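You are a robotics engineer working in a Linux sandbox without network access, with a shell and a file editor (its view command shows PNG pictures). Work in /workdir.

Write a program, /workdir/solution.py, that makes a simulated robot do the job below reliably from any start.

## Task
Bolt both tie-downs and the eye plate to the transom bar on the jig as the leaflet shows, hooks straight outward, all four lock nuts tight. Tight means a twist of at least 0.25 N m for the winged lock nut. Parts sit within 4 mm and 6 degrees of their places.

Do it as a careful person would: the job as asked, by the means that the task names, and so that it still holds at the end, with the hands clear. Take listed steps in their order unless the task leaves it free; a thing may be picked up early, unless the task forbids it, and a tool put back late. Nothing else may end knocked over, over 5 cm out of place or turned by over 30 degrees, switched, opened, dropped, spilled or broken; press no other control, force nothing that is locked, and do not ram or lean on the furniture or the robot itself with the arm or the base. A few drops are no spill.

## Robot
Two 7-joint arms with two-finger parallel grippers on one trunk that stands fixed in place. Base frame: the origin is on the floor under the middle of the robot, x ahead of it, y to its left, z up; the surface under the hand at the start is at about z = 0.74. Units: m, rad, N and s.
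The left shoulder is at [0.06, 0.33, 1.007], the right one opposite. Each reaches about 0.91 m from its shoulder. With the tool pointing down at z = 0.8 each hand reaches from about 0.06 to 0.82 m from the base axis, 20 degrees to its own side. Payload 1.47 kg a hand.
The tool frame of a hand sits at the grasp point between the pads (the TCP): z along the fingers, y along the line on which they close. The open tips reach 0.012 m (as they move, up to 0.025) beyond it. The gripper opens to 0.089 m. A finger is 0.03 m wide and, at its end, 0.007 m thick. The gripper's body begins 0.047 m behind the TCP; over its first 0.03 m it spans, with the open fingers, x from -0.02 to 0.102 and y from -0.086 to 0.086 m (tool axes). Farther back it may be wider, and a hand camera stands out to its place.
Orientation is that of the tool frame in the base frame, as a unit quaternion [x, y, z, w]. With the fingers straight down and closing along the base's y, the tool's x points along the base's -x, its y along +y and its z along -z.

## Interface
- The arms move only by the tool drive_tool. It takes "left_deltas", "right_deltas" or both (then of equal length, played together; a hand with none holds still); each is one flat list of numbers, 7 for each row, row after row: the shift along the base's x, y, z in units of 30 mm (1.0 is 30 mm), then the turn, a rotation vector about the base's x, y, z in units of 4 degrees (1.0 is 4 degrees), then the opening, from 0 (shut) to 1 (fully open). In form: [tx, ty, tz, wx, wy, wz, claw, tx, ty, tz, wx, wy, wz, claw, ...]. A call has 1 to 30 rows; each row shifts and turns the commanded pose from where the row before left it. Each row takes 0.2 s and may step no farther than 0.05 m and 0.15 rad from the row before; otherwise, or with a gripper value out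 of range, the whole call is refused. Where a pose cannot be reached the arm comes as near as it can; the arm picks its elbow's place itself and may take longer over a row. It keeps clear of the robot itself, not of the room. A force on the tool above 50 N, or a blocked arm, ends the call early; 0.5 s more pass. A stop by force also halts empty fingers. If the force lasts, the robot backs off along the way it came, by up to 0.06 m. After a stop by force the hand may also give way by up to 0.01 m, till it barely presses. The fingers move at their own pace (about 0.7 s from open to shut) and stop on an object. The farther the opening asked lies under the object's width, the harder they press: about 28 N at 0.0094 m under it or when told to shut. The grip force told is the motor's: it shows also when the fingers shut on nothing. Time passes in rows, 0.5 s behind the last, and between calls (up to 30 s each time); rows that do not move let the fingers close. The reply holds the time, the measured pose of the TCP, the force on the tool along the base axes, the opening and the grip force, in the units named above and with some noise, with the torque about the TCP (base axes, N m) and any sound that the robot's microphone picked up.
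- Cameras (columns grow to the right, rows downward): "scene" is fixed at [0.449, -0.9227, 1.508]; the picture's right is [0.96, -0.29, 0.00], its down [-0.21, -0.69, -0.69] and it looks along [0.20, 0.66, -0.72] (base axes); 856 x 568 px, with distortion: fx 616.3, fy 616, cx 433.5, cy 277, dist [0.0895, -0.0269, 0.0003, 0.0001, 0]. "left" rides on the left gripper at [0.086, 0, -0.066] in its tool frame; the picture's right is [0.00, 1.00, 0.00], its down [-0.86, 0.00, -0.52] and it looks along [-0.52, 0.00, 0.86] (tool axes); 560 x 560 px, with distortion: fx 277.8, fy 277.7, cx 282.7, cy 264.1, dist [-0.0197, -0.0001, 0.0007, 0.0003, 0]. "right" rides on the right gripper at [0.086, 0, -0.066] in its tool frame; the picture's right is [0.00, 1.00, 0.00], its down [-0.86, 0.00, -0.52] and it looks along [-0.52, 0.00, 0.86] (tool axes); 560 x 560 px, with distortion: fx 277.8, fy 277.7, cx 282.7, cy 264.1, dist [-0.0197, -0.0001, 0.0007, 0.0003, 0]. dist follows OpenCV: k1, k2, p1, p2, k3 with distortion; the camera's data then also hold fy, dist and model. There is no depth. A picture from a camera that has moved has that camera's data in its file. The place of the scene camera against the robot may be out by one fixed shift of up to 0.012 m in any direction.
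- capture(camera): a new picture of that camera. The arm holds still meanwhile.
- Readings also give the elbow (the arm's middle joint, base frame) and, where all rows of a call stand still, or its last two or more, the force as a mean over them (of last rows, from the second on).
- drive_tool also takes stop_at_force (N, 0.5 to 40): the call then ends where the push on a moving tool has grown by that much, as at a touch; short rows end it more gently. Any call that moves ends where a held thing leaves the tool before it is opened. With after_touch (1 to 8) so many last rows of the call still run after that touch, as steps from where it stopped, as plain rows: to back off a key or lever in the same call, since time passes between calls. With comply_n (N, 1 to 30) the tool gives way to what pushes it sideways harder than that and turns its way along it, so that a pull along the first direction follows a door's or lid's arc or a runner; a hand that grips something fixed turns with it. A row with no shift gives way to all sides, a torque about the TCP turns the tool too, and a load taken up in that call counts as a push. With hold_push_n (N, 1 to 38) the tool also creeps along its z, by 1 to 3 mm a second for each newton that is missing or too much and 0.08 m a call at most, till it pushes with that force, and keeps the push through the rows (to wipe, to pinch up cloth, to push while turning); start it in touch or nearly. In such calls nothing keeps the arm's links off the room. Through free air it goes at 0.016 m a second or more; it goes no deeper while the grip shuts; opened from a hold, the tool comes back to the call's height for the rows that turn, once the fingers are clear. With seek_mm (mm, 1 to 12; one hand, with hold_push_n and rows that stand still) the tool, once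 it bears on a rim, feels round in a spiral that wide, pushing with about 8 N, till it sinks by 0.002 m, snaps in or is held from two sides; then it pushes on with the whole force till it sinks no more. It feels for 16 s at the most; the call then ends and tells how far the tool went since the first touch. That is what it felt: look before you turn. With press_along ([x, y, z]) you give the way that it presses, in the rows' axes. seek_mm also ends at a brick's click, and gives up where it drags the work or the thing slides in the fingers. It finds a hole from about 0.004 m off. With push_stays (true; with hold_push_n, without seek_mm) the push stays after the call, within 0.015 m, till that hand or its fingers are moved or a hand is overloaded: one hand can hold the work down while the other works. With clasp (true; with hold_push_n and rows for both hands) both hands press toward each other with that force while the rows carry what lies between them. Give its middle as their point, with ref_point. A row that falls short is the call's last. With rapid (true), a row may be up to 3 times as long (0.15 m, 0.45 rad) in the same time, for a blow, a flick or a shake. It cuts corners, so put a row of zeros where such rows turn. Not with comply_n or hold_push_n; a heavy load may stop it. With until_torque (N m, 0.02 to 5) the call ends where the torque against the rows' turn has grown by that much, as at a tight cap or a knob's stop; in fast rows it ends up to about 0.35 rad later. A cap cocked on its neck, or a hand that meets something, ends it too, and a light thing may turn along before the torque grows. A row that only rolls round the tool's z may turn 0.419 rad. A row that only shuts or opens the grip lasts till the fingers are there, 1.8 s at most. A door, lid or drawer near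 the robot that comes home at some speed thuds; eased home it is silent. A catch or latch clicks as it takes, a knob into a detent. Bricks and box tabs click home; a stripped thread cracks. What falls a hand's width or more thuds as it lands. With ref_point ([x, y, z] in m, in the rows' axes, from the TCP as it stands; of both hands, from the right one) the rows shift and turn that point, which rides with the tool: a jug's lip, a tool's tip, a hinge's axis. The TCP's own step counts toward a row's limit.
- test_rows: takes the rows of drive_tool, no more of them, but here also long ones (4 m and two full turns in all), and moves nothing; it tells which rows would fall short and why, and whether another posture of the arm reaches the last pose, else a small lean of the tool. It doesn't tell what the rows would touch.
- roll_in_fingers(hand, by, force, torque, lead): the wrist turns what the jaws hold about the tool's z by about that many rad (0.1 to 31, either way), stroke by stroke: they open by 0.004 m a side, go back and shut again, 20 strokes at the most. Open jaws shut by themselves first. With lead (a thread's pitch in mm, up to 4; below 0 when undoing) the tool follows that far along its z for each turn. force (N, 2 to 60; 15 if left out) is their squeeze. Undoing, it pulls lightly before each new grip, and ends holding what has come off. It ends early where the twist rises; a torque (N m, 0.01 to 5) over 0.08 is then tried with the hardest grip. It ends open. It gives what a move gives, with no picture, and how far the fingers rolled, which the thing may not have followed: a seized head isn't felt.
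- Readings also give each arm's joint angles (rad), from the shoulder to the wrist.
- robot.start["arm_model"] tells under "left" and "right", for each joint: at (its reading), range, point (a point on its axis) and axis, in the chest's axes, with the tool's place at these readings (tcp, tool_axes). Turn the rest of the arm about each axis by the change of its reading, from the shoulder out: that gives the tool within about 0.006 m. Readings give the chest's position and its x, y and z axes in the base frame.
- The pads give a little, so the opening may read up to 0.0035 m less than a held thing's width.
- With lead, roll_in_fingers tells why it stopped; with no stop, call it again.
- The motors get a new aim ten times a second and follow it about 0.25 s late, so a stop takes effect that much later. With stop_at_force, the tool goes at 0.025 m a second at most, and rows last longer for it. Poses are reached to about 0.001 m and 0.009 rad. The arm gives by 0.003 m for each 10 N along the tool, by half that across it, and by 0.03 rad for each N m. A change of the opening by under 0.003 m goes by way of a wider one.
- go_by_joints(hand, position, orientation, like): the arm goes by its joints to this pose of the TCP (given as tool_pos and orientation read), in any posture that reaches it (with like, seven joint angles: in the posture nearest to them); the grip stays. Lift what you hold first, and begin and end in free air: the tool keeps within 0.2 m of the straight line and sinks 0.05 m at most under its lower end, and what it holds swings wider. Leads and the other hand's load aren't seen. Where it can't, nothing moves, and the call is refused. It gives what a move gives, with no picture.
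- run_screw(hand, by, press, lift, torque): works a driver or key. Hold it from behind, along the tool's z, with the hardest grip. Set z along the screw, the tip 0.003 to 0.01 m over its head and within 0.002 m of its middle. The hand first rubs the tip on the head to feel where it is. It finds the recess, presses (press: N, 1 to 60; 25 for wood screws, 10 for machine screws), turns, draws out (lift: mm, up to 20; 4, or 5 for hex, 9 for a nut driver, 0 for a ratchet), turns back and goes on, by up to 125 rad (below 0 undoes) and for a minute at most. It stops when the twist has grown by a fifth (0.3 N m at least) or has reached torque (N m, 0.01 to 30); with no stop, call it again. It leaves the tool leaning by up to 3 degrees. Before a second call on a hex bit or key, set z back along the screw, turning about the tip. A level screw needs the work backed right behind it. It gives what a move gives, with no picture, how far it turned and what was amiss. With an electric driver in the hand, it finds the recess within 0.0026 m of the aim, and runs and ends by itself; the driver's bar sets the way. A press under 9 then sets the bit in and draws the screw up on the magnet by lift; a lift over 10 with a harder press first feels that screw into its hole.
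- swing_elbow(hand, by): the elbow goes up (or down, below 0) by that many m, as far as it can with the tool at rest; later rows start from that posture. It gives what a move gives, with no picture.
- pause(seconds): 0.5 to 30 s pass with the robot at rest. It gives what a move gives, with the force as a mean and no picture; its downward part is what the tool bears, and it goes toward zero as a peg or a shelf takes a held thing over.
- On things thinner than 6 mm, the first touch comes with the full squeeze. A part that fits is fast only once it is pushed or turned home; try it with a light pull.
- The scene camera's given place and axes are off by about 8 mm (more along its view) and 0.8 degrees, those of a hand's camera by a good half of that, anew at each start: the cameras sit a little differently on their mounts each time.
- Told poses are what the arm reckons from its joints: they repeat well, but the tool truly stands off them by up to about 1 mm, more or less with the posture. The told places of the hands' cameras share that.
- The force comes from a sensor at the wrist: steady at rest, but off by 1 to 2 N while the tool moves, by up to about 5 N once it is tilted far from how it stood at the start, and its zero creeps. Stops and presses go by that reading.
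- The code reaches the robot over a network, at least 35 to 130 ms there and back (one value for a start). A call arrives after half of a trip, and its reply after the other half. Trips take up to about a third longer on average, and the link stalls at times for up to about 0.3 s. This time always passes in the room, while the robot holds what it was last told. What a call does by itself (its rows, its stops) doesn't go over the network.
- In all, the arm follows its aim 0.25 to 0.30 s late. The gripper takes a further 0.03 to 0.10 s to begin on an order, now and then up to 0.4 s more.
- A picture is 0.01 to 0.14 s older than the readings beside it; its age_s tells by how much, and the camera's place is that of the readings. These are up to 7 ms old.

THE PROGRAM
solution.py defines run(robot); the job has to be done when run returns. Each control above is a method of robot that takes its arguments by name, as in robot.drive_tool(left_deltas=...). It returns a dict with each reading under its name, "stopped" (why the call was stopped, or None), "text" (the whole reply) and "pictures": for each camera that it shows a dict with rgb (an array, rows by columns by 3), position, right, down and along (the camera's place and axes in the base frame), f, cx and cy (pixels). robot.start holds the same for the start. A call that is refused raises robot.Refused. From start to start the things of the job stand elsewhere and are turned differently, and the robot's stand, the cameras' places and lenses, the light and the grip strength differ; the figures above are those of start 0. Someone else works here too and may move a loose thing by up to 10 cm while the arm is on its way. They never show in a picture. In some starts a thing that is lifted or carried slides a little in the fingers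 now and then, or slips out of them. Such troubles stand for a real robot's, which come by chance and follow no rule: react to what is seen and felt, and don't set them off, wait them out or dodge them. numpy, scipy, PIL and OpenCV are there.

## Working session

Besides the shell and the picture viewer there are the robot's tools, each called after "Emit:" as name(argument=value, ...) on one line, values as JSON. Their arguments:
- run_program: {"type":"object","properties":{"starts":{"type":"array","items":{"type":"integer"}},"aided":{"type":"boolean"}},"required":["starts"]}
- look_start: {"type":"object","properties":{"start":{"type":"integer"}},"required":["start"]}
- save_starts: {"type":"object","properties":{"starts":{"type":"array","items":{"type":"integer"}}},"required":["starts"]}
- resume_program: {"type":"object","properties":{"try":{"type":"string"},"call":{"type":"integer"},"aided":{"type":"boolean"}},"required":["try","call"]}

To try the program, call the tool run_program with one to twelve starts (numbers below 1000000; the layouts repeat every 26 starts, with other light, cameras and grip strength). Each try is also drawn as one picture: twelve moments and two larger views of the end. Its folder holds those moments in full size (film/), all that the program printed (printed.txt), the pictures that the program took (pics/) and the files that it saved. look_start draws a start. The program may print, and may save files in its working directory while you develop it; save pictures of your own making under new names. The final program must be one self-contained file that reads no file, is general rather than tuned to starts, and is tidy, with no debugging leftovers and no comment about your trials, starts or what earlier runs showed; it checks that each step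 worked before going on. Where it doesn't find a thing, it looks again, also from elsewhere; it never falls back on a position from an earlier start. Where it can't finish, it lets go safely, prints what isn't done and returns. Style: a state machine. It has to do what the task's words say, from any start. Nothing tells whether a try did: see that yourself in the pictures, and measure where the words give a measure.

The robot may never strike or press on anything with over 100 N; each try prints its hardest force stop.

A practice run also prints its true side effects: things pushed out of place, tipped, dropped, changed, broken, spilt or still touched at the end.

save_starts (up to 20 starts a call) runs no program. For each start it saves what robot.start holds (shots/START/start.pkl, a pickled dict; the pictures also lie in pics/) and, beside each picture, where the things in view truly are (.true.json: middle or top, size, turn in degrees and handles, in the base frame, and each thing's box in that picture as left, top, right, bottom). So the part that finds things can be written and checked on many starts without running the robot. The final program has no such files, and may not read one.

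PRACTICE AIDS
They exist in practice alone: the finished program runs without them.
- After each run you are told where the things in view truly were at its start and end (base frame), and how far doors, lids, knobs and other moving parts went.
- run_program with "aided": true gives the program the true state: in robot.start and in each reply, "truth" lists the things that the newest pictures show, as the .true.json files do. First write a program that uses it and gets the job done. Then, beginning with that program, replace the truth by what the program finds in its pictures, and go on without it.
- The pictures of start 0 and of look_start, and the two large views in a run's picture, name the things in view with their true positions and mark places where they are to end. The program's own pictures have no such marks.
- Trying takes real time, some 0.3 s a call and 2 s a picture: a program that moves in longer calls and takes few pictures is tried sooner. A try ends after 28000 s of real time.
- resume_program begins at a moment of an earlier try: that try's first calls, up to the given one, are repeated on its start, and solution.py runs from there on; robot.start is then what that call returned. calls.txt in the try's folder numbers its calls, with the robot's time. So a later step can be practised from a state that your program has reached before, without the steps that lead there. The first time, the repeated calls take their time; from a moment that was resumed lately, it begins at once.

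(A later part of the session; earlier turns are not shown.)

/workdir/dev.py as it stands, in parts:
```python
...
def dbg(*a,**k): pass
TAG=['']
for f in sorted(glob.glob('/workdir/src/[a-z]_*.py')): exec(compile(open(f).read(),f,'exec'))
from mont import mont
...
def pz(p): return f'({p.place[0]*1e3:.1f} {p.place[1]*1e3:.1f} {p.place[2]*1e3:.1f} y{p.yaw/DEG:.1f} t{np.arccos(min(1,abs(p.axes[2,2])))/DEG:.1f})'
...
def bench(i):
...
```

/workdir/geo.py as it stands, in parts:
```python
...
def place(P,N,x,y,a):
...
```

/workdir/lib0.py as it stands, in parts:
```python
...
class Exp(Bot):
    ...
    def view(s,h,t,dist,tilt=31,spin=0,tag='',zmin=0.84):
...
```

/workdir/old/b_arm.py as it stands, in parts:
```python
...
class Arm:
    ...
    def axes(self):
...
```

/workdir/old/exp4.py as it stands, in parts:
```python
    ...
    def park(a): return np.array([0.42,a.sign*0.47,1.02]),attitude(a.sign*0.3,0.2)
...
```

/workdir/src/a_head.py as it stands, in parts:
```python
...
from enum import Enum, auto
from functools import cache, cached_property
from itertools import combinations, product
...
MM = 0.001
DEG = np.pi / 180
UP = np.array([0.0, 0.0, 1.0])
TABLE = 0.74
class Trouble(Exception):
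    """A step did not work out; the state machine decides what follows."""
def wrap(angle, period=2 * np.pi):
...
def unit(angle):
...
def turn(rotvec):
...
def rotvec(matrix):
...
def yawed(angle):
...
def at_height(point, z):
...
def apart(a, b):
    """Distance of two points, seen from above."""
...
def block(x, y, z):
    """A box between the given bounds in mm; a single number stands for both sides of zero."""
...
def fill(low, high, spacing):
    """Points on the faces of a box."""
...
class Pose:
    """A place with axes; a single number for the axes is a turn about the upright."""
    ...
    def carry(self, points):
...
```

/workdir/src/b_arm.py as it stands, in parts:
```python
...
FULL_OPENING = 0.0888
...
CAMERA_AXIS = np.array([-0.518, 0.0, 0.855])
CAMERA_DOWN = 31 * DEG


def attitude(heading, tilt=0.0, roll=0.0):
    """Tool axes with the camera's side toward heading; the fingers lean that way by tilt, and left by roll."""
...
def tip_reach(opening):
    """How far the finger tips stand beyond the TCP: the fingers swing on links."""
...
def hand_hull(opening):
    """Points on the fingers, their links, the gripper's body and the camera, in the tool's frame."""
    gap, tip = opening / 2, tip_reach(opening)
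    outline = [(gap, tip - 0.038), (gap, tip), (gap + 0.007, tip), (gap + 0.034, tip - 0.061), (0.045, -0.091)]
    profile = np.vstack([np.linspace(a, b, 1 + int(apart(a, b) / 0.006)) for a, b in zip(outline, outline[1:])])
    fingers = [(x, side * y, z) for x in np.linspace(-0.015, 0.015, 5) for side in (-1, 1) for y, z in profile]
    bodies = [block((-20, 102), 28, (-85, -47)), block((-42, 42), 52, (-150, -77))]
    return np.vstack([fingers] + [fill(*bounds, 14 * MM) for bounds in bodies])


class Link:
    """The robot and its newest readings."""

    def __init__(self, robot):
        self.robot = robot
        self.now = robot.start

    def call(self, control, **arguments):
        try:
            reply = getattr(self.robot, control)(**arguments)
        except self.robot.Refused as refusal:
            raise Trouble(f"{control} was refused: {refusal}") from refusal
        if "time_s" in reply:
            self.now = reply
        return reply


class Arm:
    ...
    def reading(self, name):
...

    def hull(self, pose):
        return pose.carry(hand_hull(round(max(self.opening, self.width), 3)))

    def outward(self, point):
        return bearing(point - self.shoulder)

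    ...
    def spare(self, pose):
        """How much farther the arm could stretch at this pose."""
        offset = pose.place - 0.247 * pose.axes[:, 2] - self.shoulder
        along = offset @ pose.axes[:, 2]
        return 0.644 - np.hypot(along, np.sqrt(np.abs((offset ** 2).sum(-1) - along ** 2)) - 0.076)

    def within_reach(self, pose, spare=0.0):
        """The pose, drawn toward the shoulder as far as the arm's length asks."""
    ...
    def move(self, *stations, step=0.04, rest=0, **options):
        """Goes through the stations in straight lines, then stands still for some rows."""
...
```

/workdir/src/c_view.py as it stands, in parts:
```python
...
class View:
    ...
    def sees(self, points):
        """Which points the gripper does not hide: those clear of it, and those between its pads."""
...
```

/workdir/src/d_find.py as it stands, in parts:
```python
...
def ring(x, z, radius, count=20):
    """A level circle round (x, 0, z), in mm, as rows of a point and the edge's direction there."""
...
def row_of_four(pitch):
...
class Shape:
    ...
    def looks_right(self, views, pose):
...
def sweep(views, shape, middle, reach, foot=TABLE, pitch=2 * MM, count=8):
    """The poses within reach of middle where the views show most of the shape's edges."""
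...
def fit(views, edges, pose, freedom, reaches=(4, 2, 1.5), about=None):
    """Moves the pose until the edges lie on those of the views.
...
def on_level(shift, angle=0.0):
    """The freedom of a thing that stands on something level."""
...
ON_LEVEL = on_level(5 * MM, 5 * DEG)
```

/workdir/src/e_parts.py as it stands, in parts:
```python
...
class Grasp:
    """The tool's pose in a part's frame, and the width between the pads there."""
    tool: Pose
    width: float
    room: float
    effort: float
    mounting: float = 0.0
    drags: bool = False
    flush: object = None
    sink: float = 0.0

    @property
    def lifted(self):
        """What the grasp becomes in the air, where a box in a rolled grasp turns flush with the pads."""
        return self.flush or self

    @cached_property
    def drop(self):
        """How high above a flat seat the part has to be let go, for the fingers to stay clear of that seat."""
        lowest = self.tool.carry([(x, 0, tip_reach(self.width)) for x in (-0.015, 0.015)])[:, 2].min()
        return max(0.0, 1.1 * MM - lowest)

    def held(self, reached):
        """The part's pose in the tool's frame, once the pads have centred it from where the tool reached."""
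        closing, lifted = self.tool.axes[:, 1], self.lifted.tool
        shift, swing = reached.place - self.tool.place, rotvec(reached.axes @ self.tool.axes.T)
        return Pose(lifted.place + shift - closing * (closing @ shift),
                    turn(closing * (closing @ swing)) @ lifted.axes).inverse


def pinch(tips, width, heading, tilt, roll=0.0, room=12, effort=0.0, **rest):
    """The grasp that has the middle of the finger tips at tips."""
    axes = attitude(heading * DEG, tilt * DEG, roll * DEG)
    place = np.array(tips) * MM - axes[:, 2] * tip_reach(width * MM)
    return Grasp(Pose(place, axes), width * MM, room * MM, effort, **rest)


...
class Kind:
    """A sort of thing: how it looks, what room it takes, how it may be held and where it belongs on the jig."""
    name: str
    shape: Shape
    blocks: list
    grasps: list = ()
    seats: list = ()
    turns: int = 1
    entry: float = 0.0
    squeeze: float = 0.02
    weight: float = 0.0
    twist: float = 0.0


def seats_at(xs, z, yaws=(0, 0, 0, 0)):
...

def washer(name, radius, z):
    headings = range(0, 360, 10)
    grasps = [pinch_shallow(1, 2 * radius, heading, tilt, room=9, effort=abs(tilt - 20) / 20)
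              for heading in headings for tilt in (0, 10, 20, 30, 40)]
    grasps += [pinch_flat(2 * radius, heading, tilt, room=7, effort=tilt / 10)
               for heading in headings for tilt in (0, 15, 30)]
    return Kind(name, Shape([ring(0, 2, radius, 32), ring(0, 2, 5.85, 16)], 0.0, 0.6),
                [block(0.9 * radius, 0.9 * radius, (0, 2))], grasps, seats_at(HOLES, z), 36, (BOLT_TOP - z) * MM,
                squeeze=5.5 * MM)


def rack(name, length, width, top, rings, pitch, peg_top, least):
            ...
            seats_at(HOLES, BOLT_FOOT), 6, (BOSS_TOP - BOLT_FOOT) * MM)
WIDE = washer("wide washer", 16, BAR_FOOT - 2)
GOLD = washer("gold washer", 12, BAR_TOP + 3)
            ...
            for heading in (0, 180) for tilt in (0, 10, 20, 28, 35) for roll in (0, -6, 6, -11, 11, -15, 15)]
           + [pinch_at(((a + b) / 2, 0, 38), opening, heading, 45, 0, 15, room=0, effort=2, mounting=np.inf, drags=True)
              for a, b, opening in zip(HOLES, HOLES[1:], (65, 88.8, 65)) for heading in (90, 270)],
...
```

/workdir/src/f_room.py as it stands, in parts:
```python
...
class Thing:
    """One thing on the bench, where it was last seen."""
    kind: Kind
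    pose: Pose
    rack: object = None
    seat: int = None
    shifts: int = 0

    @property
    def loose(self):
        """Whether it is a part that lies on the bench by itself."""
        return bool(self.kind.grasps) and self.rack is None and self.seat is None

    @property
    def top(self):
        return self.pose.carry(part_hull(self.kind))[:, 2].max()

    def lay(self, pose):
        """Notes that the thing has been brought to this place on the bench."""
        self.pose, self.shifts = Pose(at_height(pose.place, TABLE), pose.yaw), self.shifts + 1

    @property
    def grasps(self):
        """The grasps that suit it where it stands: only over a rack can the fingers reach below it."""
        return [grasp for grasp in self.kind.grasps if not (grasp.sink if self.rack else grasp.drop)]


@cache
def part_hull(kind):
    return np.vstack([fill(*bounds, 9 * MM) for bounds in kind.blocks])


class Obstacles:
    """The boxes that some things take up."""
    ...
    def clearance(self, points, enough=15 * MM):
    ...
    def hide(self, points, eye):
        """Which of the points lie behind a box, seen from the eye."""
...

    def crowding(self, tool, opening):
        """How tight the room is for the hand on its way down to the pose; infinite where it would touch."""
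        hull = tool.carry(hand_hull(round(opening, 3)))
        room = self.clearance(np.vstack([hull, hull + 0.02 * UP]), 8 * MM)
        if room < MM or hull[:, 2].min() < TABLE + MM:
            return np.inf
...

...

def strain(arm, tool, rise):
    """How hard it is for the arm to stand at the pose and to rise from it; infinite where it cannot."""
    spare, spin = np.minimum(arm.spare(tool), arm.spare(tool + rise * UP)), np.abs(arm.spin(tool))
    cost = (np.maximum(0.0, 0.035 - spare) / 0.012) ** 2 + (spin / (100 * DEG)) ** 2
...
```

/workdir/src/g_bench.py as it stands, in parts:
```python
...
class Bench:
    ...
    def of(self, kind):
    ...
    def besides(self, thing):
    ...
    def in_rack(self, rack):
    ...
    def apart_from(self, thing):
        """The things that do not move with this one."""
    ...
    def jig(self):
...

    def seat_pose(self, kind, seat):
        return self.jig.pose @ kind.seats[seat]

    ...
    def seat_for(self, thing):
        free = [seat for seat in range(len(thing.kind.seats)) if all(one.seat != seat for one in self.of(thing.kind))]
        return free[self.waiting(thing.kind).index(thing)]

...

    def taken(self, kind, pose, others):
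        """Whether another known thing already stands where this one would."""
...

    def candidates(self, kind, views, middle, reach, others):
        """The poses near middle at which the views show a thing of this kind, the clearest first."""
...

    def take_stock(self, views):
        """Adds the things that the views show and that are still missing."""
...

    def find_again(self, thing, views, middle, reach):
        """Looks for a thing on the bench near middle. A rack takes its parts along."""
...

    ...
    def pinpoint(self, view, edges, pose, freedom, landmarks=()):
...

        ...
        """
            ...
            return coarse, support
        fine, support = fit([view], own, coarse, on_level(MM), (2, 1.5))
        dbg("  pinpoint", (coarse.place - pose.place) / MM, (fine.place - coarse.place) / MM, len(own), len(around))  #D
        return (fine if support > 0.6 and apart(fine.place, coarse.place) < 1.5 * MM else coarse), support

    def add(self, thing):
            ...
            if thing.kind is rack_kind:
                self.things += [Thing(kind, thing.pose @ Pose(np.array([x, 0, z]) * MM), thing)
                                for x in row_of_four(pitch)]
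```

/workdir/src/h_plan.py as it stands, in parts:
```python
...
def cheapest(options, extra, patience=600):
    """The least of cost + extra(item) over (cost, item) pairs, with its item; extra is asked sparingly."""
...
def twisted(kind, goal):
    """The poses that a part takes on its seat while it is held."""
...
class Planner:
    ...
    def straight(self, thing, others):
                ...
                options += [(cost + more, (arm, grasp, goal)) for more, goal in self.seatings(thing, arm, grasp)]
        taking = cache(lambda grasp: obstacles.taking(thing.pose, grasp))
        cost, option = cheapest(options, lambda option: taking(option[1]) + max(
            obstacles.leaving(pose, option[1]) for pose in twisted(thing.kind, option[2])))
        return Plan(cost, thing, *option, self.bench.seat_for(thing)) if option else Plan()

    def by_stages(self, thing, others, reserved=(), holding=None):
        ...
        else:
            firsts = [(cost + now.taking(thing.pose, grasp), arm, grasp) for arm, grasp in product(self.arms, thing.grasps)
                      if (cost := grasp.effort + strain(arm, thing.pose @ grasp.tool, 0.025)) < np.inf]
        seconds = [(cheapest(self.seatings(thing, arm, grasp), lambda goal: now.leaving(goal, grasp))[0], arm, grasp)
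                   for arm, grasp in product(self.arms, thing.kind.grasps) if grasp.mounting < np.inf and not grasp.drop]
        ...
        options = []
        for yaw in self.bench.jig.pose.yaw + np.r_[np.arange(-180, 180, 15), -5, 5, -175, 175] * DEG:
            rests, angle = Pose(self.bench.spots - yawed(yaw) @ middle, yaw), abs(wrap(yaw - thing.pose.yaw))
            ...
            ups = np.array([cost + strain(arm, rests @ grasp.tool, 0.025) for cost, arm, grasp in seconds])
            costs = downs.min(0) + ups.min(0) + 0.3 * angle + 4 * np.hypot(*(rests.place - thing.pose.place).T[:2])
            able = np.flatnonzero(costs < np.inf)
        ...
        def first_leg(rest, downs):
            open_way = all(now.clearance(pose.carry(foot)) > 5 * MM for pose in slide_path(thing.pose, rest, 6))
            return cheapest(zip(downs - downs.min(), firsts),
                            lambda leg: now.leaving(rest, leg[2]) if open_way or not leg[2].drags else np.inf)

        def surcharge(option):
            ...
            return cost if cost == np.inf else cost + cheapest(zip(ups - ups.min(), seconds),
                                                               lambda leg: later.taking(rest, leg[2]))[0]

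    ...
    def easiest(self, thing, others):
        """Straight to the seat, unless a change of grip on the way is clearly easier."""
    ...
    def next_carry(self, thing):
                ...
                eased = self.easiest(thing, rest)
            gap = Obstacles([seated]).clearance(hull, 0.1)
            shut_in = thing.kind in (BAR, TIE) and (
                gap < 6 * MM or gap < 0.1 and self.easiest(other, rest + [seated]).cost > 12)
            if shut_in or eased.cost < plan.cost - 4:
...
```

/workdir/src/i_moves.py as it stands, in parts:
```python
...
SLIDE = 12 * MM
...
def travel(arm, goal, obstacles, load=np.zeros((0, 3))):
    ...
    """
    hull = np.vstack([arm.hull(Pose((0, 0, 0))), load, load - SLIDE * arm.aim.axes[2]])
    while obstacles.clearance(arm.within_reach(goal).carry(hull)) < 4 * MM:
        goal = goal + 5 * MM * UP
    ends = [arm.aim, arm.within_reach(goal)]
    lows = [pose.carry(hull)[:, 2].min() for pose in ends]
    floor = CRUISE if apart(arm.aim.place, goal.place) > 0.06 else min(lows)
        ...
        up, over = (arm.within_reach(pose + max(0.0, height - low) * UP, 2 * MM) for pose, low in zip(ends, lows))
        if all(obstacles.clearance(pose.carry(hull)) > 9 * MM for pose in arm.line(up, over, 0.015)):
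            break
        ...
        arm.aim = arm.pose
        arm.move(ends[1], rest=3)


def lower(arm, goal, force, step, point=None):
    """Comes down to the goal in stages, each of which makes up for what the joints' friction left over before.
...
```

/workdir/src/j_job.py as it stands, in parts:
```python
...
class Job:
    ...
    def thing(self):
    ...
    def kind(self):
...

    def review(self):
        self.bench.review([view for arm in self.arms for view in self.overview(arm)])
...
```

View /workdir/view/a.png

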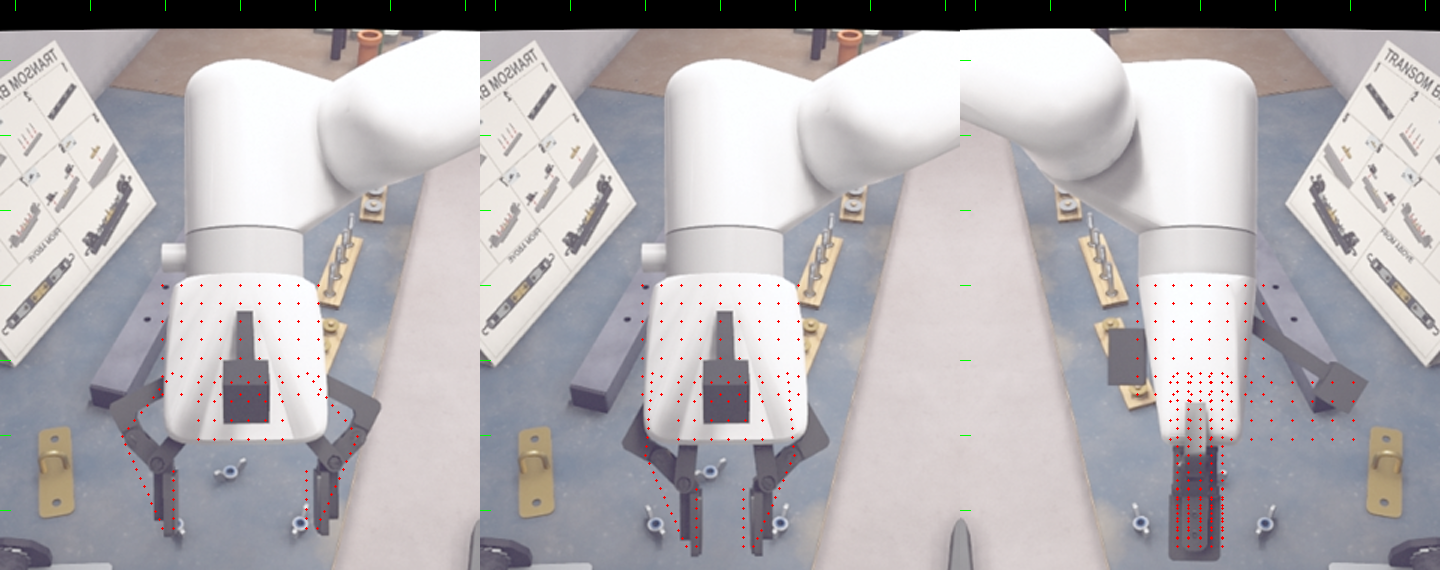

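```bash
cd /workdir && export OMP_NUM_THREADS=1
cat > ed.py <<'E'
def sub(f,a,b):
    f='/workdir/src/'+[x for x in __import__('os').listdir('/workdir/src') if x.startswith(f) and x.endswith('.py')][0] if '/' not in f else f
    s=open(f).read(); assert s.count(a)==1,(f,s.count(a),a); open(f,'w').write(s.replace(a,b))
def between(f,a,z,b):
    "replace from a up to (not including) z"
    f='/workdir/src/'+[x for x in __import__('os').listdir('/workdir/src') if x.startswith(f) and x.endswith('.py')][0]
    s=open(f).read(); assert s.count(a)==1,(f,s.count(a),a); i=s.index(a); j=s.index(z,i+len(a)) if z else len(s); open(f,'w').write(s[:i]+b+s[j:])
E
python3 - <<'E'
from ed import *
between('b_','    gap, tip = opening / 2, tip_reach(opening)\n    outline','\n\nclass Link','''    gap, tip = opening / 2, tip_reach(opening)
    knuckle = 0.059 + 0.66 * gap
    outline = [(gap, tip - 0.038), (gap, tip), (gap + 0.007, tip), (gap + 0.026, tip - 0.048), (knuckle, tip - 0.072),
               (knuckle, tip - 0.086)]
    profile = np.vstack([np.linspace(a, b, 1 + int(apart(a, b) / 0.006)) for a, b in zip(outline, outline[1:])])
    fingers = [(x, side * y, z) for x in np.linspace(-0.015, 0.015, 5) for side in (-1, 1) for y, z in profile]
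    bodies = [block(28, 55, (-100, -47)), block(38, 52, (-150, -100)), block((28, 110), 18, (-85, -45)),
              block((-62, -28), 18, (-124, -82))]
    return np.vstack([fingers] + [fill(*bounds, 14 * MM) for bounds in bodies])
''')
sub('b_','CAMERA_DOWN = 31 * DEG\n','''CAMERA_DOWN = 31 * DEG
WRIST_BEHIND, WRIST_ASIDE = 0.247, 0.076
UNDERSIDE = 0.048 * np.array([-UP] + [0.75 * unit(angle * DEG) - 0.66 * UP for angle in range(0, 360, 60)])
''')
between('b_','    def hull(self, pose):','    def outward','''    @property
    def askew(self):
        """Whether the elbow has wandered far to one side."""
        return abs(self.reading("joint angles")[2]) > 1.0

    def hull(self, pose, opening=None):
        """Points on the hand at this pose, and on the underside of the wrist and the forearm."""
        along, inward = pose.axes[:, 2], self.shoulder - pose.place
        aside = inward - along * (along @ inward)
        wrist = pose.place - WRIST_BEHIND * along + WRIST_ASIDE * aside / np.linalg.norm(aside)
        spine = np.vstack([np.linspace(pose.place - 0.18 * along, wrist, 4),
                           np.linspace(wrist, 0.6 * wrist + 0.4 * self.shoulder, 8)])
        return np.vstack([pose.carry(hand_hull(round(opening or max(self.opening, self.width), 3))),
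                          (spine[:, None] + UNDERSIDE).reshape(-1, 3)])

''')
sub('b_','pose.place - 0.247 * pose','pose.place - WRIST_BEHIND * pose')
sub('b_','along ** 2)) - 0.076)','along ** 2)) - WRIST_ASIDE)')

between('e_','    def held(self, reached):','\n\ndef pinch(','''    def held(self, reached):
        """The part's pose in the tool's frame, once the pads have centred it from where the tool reached."""
        miss = self.tool.inverse @ reached
        return (self.lifted.tool @ Pose(miss.place * [1, 0, 1], turn(rotvec(miss.axes) * [0, 1, 0]))).inverse
''')
sub('e_','room=0, effort=2, mounting','room=0, effort=5, mounting')
sub('e_','    twist: float = 0.0\n','    twist: float = 0.0\n    slides: float = 0.0\n')
sub('e_','def washer(name, radius, z):','def washer(name, radius, z, slides=0.0):')
sub('e_','squeeze=5.5 * MM)','squeeze=5.5 * MM, slides=slides)')
sub('e_','BAR_FOOT - 2)','BAR_FOOT - 2, slides=25 * MM)')
sub('e_','[ring(0, 2, radius, 32), ring(0, 2, 5.85, 16)]','[ring(0, 2, radius, 32), ring(0, 1.9, 5.85, 16)]')

between('f_','    rack: object = None','    @property\n    def loose','''    rack: object = None
    nook: Pose = None
    seat: int = None
    shifts: int = 0
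    shunned: tuple = ()

''')
sub('f_','''        self.pose, self.shifts = Pose(at_height(pose.place, TABLE), pose.yaw), self.shifts + 1
''','''        self.pose, self.shifts, self.shunned = Pose(at_height(pose.place, TABLE), pose.yaw), self.shifts + 1, ()
''')
between('f_','        """The grasps that suit it','\n\n@cache\ndef part_hull','''        """The grasps that suit it where it stands, and are unlike those that have failed there.

        Only over a rack can the fingers reach below it.
        """
        return [grasp for grasp in self.kind.grasps if not (grasp.sink if self.rack else grasp.drop)
                and all(np.abs(grasp.tool.axes - failed.tool.axes).max() > 0.12 for failed in self.shunned)]
''')
between('f_','    def crowding(','\n\ndef strain','''    def crowding(self, arm, tool, opening):
        """How tight the room is for the arm on its way down to the pose; infinite where it would touch."""
        hull = arm.hull(tool, opening)
        room = self.clearance(np.vstack([hull, hull + 0.02 * UP]), 8 * MM)
        if room < MM or hull[:, 2].min() < TABLE + MM:
            return np.inf
        return ((8 * MM - room) / (4 * MM)) ** 2

    def taking(self, arm, grasp, pose):
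        return self.crowding(arm, pose @ grasp.tool, grasp.width + grasp.room)

    def leaving(self, arm, grasp, pose):
        return self.crowding(arm, pose @ grasp.lifted.tool + grasp.drop * UP,
                             min(FULL_OPENING, grasp.lifted.width + 6 * MM))
''')

between('g_','    def taken(','    def take_stock','''    def candidates(self, kind, views, middle, reach, others, level=TABLE):
        """The poses near middle at which the views show a thing of this kind on that level, the clearest first."""
        pitch = 2 * MM if kind.shape.span > 0.03 else 1.25 * MM
        for pose, score in sweep(views, kind.shape, middle, reach, level, pitch, count=12):
            dbg("  candidate", kind.name, pz(pose), score)  #D
            if score < kind.shape.least:
                return
            obstacles, spot = Obstacles(others), at_height(pose.carry(kind.blocks[0].mean(0)), level)[None]
            borne = level == TABLE or obstacles.clearance(spot) < MM
            free = obstacles.clearance(spot + 5 * MM * UP) > 4 * MM
            shown = any(view.sees(spot) & ~obstacles.hide(spot + 3 * MM * UP, view.place) for view in views)
            if borne and free and shown and kind.shape.looks_right(views, pose):
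                yield fit(views, kind.shape.edges, pose, ON_LEVEL)[0]

''')
between('g_','    def find_again(','    def review','''    def levels(self, thing, middle, reach):
        """The heights at which a thing may lie near middle: the bench's, and for a small one those of broad things."""
        broad = [other for other in self.besides(thing) if thing.kind.shape.span < 0.03 < other.kind.shape.span
                 and apart(other.pose.place, middle) < np.max(reach) + other.kind.shape.span]
        return [TABLE] + sorted({round(other.pose.place[2] + other.kind.blocks[0][1, 2], 3) for other in broad})

    def find_again(self, thing, views, middle, reach):
        """Looks for a thing in its rack, then near middle. A rack takes its parts along."""
        if thing.rack:
            self.find_again(thing.rack, views, thing.rack.pose.place, 0.12)
            pose, support = fit(views, thing.kind.shape.top, thing.rack.pose @ thing.nook, on_level(2 * MM))
            dbg("  nook", pz(pose), support)  #D
            if support > 0.5:
                thing.pose = pose
                return True
        pose = next((pose for level in self.levels(thing, middle, reach)
                     for pose in self.candidates(thing.kind, views, middle, reach, self.apart_from(thing), level)), None)
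        if pose is None:
            return False
        if thing.kind.shape.period:
            pose = Pose(pose.place, thing.pose.yaw + wrap(pose.yaw - thing.pose.yaw, thing.kind.shape.period))
        dbg("found", thing.kind.name, pz(thing.pose), pz(pose))  #D
        for part in self.in_rack(thing):
            part.pose = pose @ part.nook
        thing.pose, thing.rack = pose, None
        return True

''')
sub('g_','''        fine, support = fit([view], own, coarse, on_level(MM), (2, 1.5))
''','''        fine, own_support = fit([view], own, coarse, on_level(MM), (2, 1.5))
''')
sub('g_','''        return (fine if support > 0.6 and apart(fine.place, coarse.place) < 1.5 * MM else coarse), support
''','''        trusted = own_support > 0.6 and apart(fine.place, coarse.place) < 1.5 * MM
        return fine if trusted else coarse, max(support, own_support)
''')
between('g_','                self.things += [Thing(kind, thing.pose @',None,'''                nooks = [Pose(np.array([x, 0, z]) * MM) for x in row_of_four(pitch)]
                self.things += [Thing(kind, thing.pose @ nook, thing, nook) for nook in nooks]
''')
sub('g_','''    def seat_pose(self''','''    def on_seat(self, kind, seat):
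        return next((thing for thing in self.of(kind) if thing.seat == seat), None)

    def seat_pose(self''')
sub('g_','if all(one.seat != seat for one in self.of(thing.kind))]','if not self.on_seat(thing.kind, seat)]')

sub('h_','''        taking = cache(lambda grasp: obstacles.taking(thing.pose, grasp))
        cost, option = cheapest(options, lambda option: taking(option[1]) + max(
            obstacles.leaving(pose, option[1]) for pose in twisted(thing.kind, option[2])))
''','''        taking = cache(lambda arm, grasp: obstacles.taking(arm, grasp, thing.pose))
        cost, option = cheapest(options, lambda option: taking(*option[:2]) + max(
            obstacles.leaving(*option[:2], pose) for pose in twisted(thing.kind, option[2])))
''')
sub('h_','''[(cost + now.taking(thing.pose, grasp), arm, grasp) for arm, grasp in product(self.arms, thing.grasps)
''','''[(cost + now.taking(arm, grasp, thing.pose), arm, grasp)
                      for arm, grasp in product(self.arms, thing.grasps)
''')
sub('h_','lambda goal: now.leaving(goal, grasp))[0], arm, grasp)','partial(now.leaving, arm, grasp))[0], arm, grasp)')
sub('a_','import cache, cached_property','import cache, cached_property, partial')
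between('h_','        for yaw in self.bench.jig.pose.yaw','            ups =','''        for yaw in np.r_[thing.pose.yaw, self.bench.jig.pose.yaw + np.r_[-180:180:15, -5, 5, -175, 175] * DEG]:
            rests, angle = Pose(self.bench.spots - yawed(yaw) @ middle, yaw), abs(wrap(yaw - thing.pose.yaw))
            ways = np.hypot(*(rests.place - thing.pose.place).T[:2])
            dragging = 40 * angle + 10 * ways if angle < 20 * DEG else np.inf
            downs = np.array([cost + strain(arm, rests @ grasp.lifted.tool, 0.025) + (dragging if grasp.drags else 0)
                              for cost, arm, grasp in firsts])
''')
sub('h_','0.3 * angle + 4 * np.hypot(*(rests.place - thing.pose.place).T[:2])','0.3 * angle + 4 * ways')
sub('h_','now.leaving(rest, leg[2]) if','now.leaving(*leg[1:], rest) if')
sub('h_','later.taking(rest, leg[2])','later.taking(*leg[1:], rest)')
sub('h_','''            return cheapest(zip(downs - downs.min(), firsts),''','''            return cheapest(zip(downs - downs.min(), firsts),''')
sub('h_','''                gap < 6 * MM or gap < 0.1 and self.easiest(other, rest + [seated]).cost > 12)''','''                gap < 6 * MM or gap < 0.25 and (cost := self.easiest(other, rest + [seated]).cost) > 10
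                and (cost > 20 or cost > self.easiest(other, rest).cost + 2))''')
sub('h_','Obstacles([seated]).clearance(hull, 0.1)','Obstacles([seated]).clearance(hull, 0.25)')

between('i_','    hull = np.vstack([arm.hull(Pose','    ends = [','''    load = np.vstack([load, load - SLIDE * arm.aim.axes[2]])

    def hull(pose):
        return np.vstack([arm.hull(pose), pose.carry(load)])

    while obstacles.clearance(hull(arm.within_reach(goal))) < 4 * MM:
        goal = goal + 5 * MM * UP
''')
sub('i_','[pose.carry(hull)[:, 2].min()','[hull(pose)[:, 2].min()')
sub('i_','obstacles.clearance(pose.carry(hull)) > 9','obstacles.clearance(hull(pose)) > 9')
sub('i_','''        arm.move(ends[1], rest=3)
''','''        arm.move(ends[1], rest=3)
    if np.linalg.norm(arm.pose.place - ends[1].place) > 6 * MM:
        raise Trouble(f"the {arm.side} arm did not get to where it was sent")
''')
E
python3 t2.py BAR EYE TIE NUT | cut -c1-250
```

```text
 0 | bar [win]r0:4>r28/15:9>r0:1 | eye r30:1 | tie l0:2 r30:4>r0:2 | win r0:1 r0:1 r10:2 r30:5>r10:2 14s
 1 | bar [eye]r0:1>lD45:13>r28:4 | eye r20:0 | tie l20:1 [win]rW45:8>r0:3>r0:2 | win l0:1 r0:1 r0:2 r20:4 11s
 2 | bar [tie]l0:3>rD45:9>l28:2 | eye r40:1 | tie l0:1 r20:4>r0:2 | win r0:1 r0:2 r10:2 r20:6 8s
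 3 | bar [eye]r20:2>[tie]r10:3>rD45:21>r35/6:9 | eye r20:0 | tie r0:1 l10/8:5>l30:2 | win r0:1 r10:2 r20:3 rW15:8>l20:4 18s
 4 | bar [win]l30:5>l20/15:8>l20:1 | eye r20:0 | tie l10:1 [win]rW0:4>r40:4>r0:1 | win l0:1 r0:1 r10:2 r45:5>l0:1 13s
 5 | bar r20/15:8>r0:1 | eye r30:3 | tie l10:3>l10:2 r20:4>r0:2 | win r0:1 r10:2 r20:5 r30:5>r0:2 11s
 6 | bar [win]r0:1>lD45:16>r35/6:7 | eye r20:0 | tie l0:2 r10:3>r0:2 | win r0:1 r0:1 r10:3 l10:5 8s
 7 | bar r28/15:9>r0:1 | eye r20:1 | tie l0:1 r20:3>r0:2 | win r0:2 r0:2 rW45:8>r10:2 rW30:6>l0:1 14s
 8 | bar [tie]l0:3>[win]r0:2>rD45:13>r28:6 | eye r30:5 | tie l0:1 [win]r0:2>r20:4>r0:2 | win r0:1 r0:1 r10:2 r45:5>r10:2 23s
 9 | bar [tie]r20:4>[tie]l40:5>[win]rW15:5>rD45:11>l28:2 | eye r20:0 | tie l0:1 r0:2 | win r0:2 r0:2 l0:2 r10:4 12s
10 | bar r28/6:8 | eye r40:1 | tie r10:2 l30:4>l0:2 | win r0:2 r10:2 r10:2 r0:5 7s
11 | bar [win]r0:1>lD45:11>l28:2 | eye r15:2>r20:0 | tie l0:1 [win]r10:5>r20:4>r0:2 | win r0:1 r0:2 r10:2 rW15:5>l0:1 18s
12 | bar lD45:14>l20/6:6 | eye r20:1 | tie r20:3>r0:2 l40:6>l0:2 | win l0:1 r0:2 r10:3 rW45:7>l0:1 11s
13 | bar rD45:38>[tie]r20:7>r20/15:12>r28:2 | eye r20:0 | tie r0:2 l30:4 | win r10:2 r20:4 r0:5>l20:3 r45:6>r10:2 12s
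14 | bar [tie]l10:2>[win]r0:3>rD45:12>r28:4 | eye r20:1 | tie l0:1 r0:3>r0:2 | win r0:2 r20:3 l0:4 r45:4>r0:1 22s
15 | bar [eye]r20:1>rD45:27>r28/6:15 | eye r20:0 | tie r10:3>r0:2 l10:4>l30:3 | win r0:1 r10:2 r20:5 r45:11>r20:3 20s
16 | bar l35/6:9 | eye r15:1>r20:0 | tie r0:2 l0:2 | win r0:2 r20:4 r45:7>r10:2 r20:5>l0:1 9s
17 | bar [tie]l0:4>[tie]l0:3>rD45:16>l35/6:8 | eye r20:0 | tie l0:1 r10:3>r0:2 | win r0:1 r0:1 l20:3 r45:4>r0:1 22s
18 | bar [win]r0:2>lD45:14>l28:3 | eye r10:1 | tie r30:6>r0:1 l20/28:10>l20:1 | win l0:1 r10:2 r10:2 r0:2 19s
19 | bar r35/15:9>r28:2 | eye r20:1 | tie l40:3 r20:4>r0:2 | win r0:1 r10:2 r45:5>r10:2 r45:9>l0:2 27s
20 | bar l35/6:6 | eye r20:0 | tie l30:2 r40:3 | win r0:1 l0:1 r10:2 lW30:8>l0:1 4s
21 | bar [win]r0:3>r35/15:24>r28:5 | eye r15:3>r20:1 | tie l10:1 r20:4>r0:2 | win l10:2 r10:2 r20:4 r0:4>l20:3 18s
22 | bar r20/11:7>r0:0 | eye r40:1 | tie l0:2 r10:3>r0:2 | win r0:2 l0:2 r10:2 rW45:8>r0:1 9s
23 | bar [win]r10:4>rD45:15>r35/6:7 | eye r50:9>r20:0 | tie l30:6 [win]rW0:4>r40:6>r0:2 | win r0:1 r0:2 r10:3 r45:4>r0:1 25s
24 | bar rD45:28>r20/15:9>r20:1 | eye r10:2 | tie r40/8:6>r0:2 l0/8:5>l40:2 | win r0:1 r0:1 r20:4 r20:4 15s
25 | bar [tie]l0:2>[eye]r0:2>rD45:11>r28:3 | eye r20:0 | tie l0:1 r0:3 | win r0:1 l10:2 r10:3 rW30:6>r0:1 10s
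```

```bash
cd /workdir && ls && wc -l src/*.py
```

```text
benches.pkl
build.py
cal0.pkl
cands.pkl
dev.py
ed.py
geo.py
kin0.py
lib0.py
mont.py
mounts.pkl
old
p.out
pics
runs
shots
solution.py
src
st.py
start0
t.py
t2.py
view
x1.py
x10.py
x11.py
x2.py
x3.py
x4.py
x5.py
x6.py
x7.py
x8.py
x9.py
   96 src/a_head.py
  181 src/b_arm.py
  158 src/c_view.py
  172 src/d_find.py
   65 src/dbg.py
  175 src/e_parts.py
   95 src/f_room.py
  150 src/g_bench.py
  147 src/h_plan.py
  125 src/i_moves.py
  379 src/j_job.py
 1743 total
```

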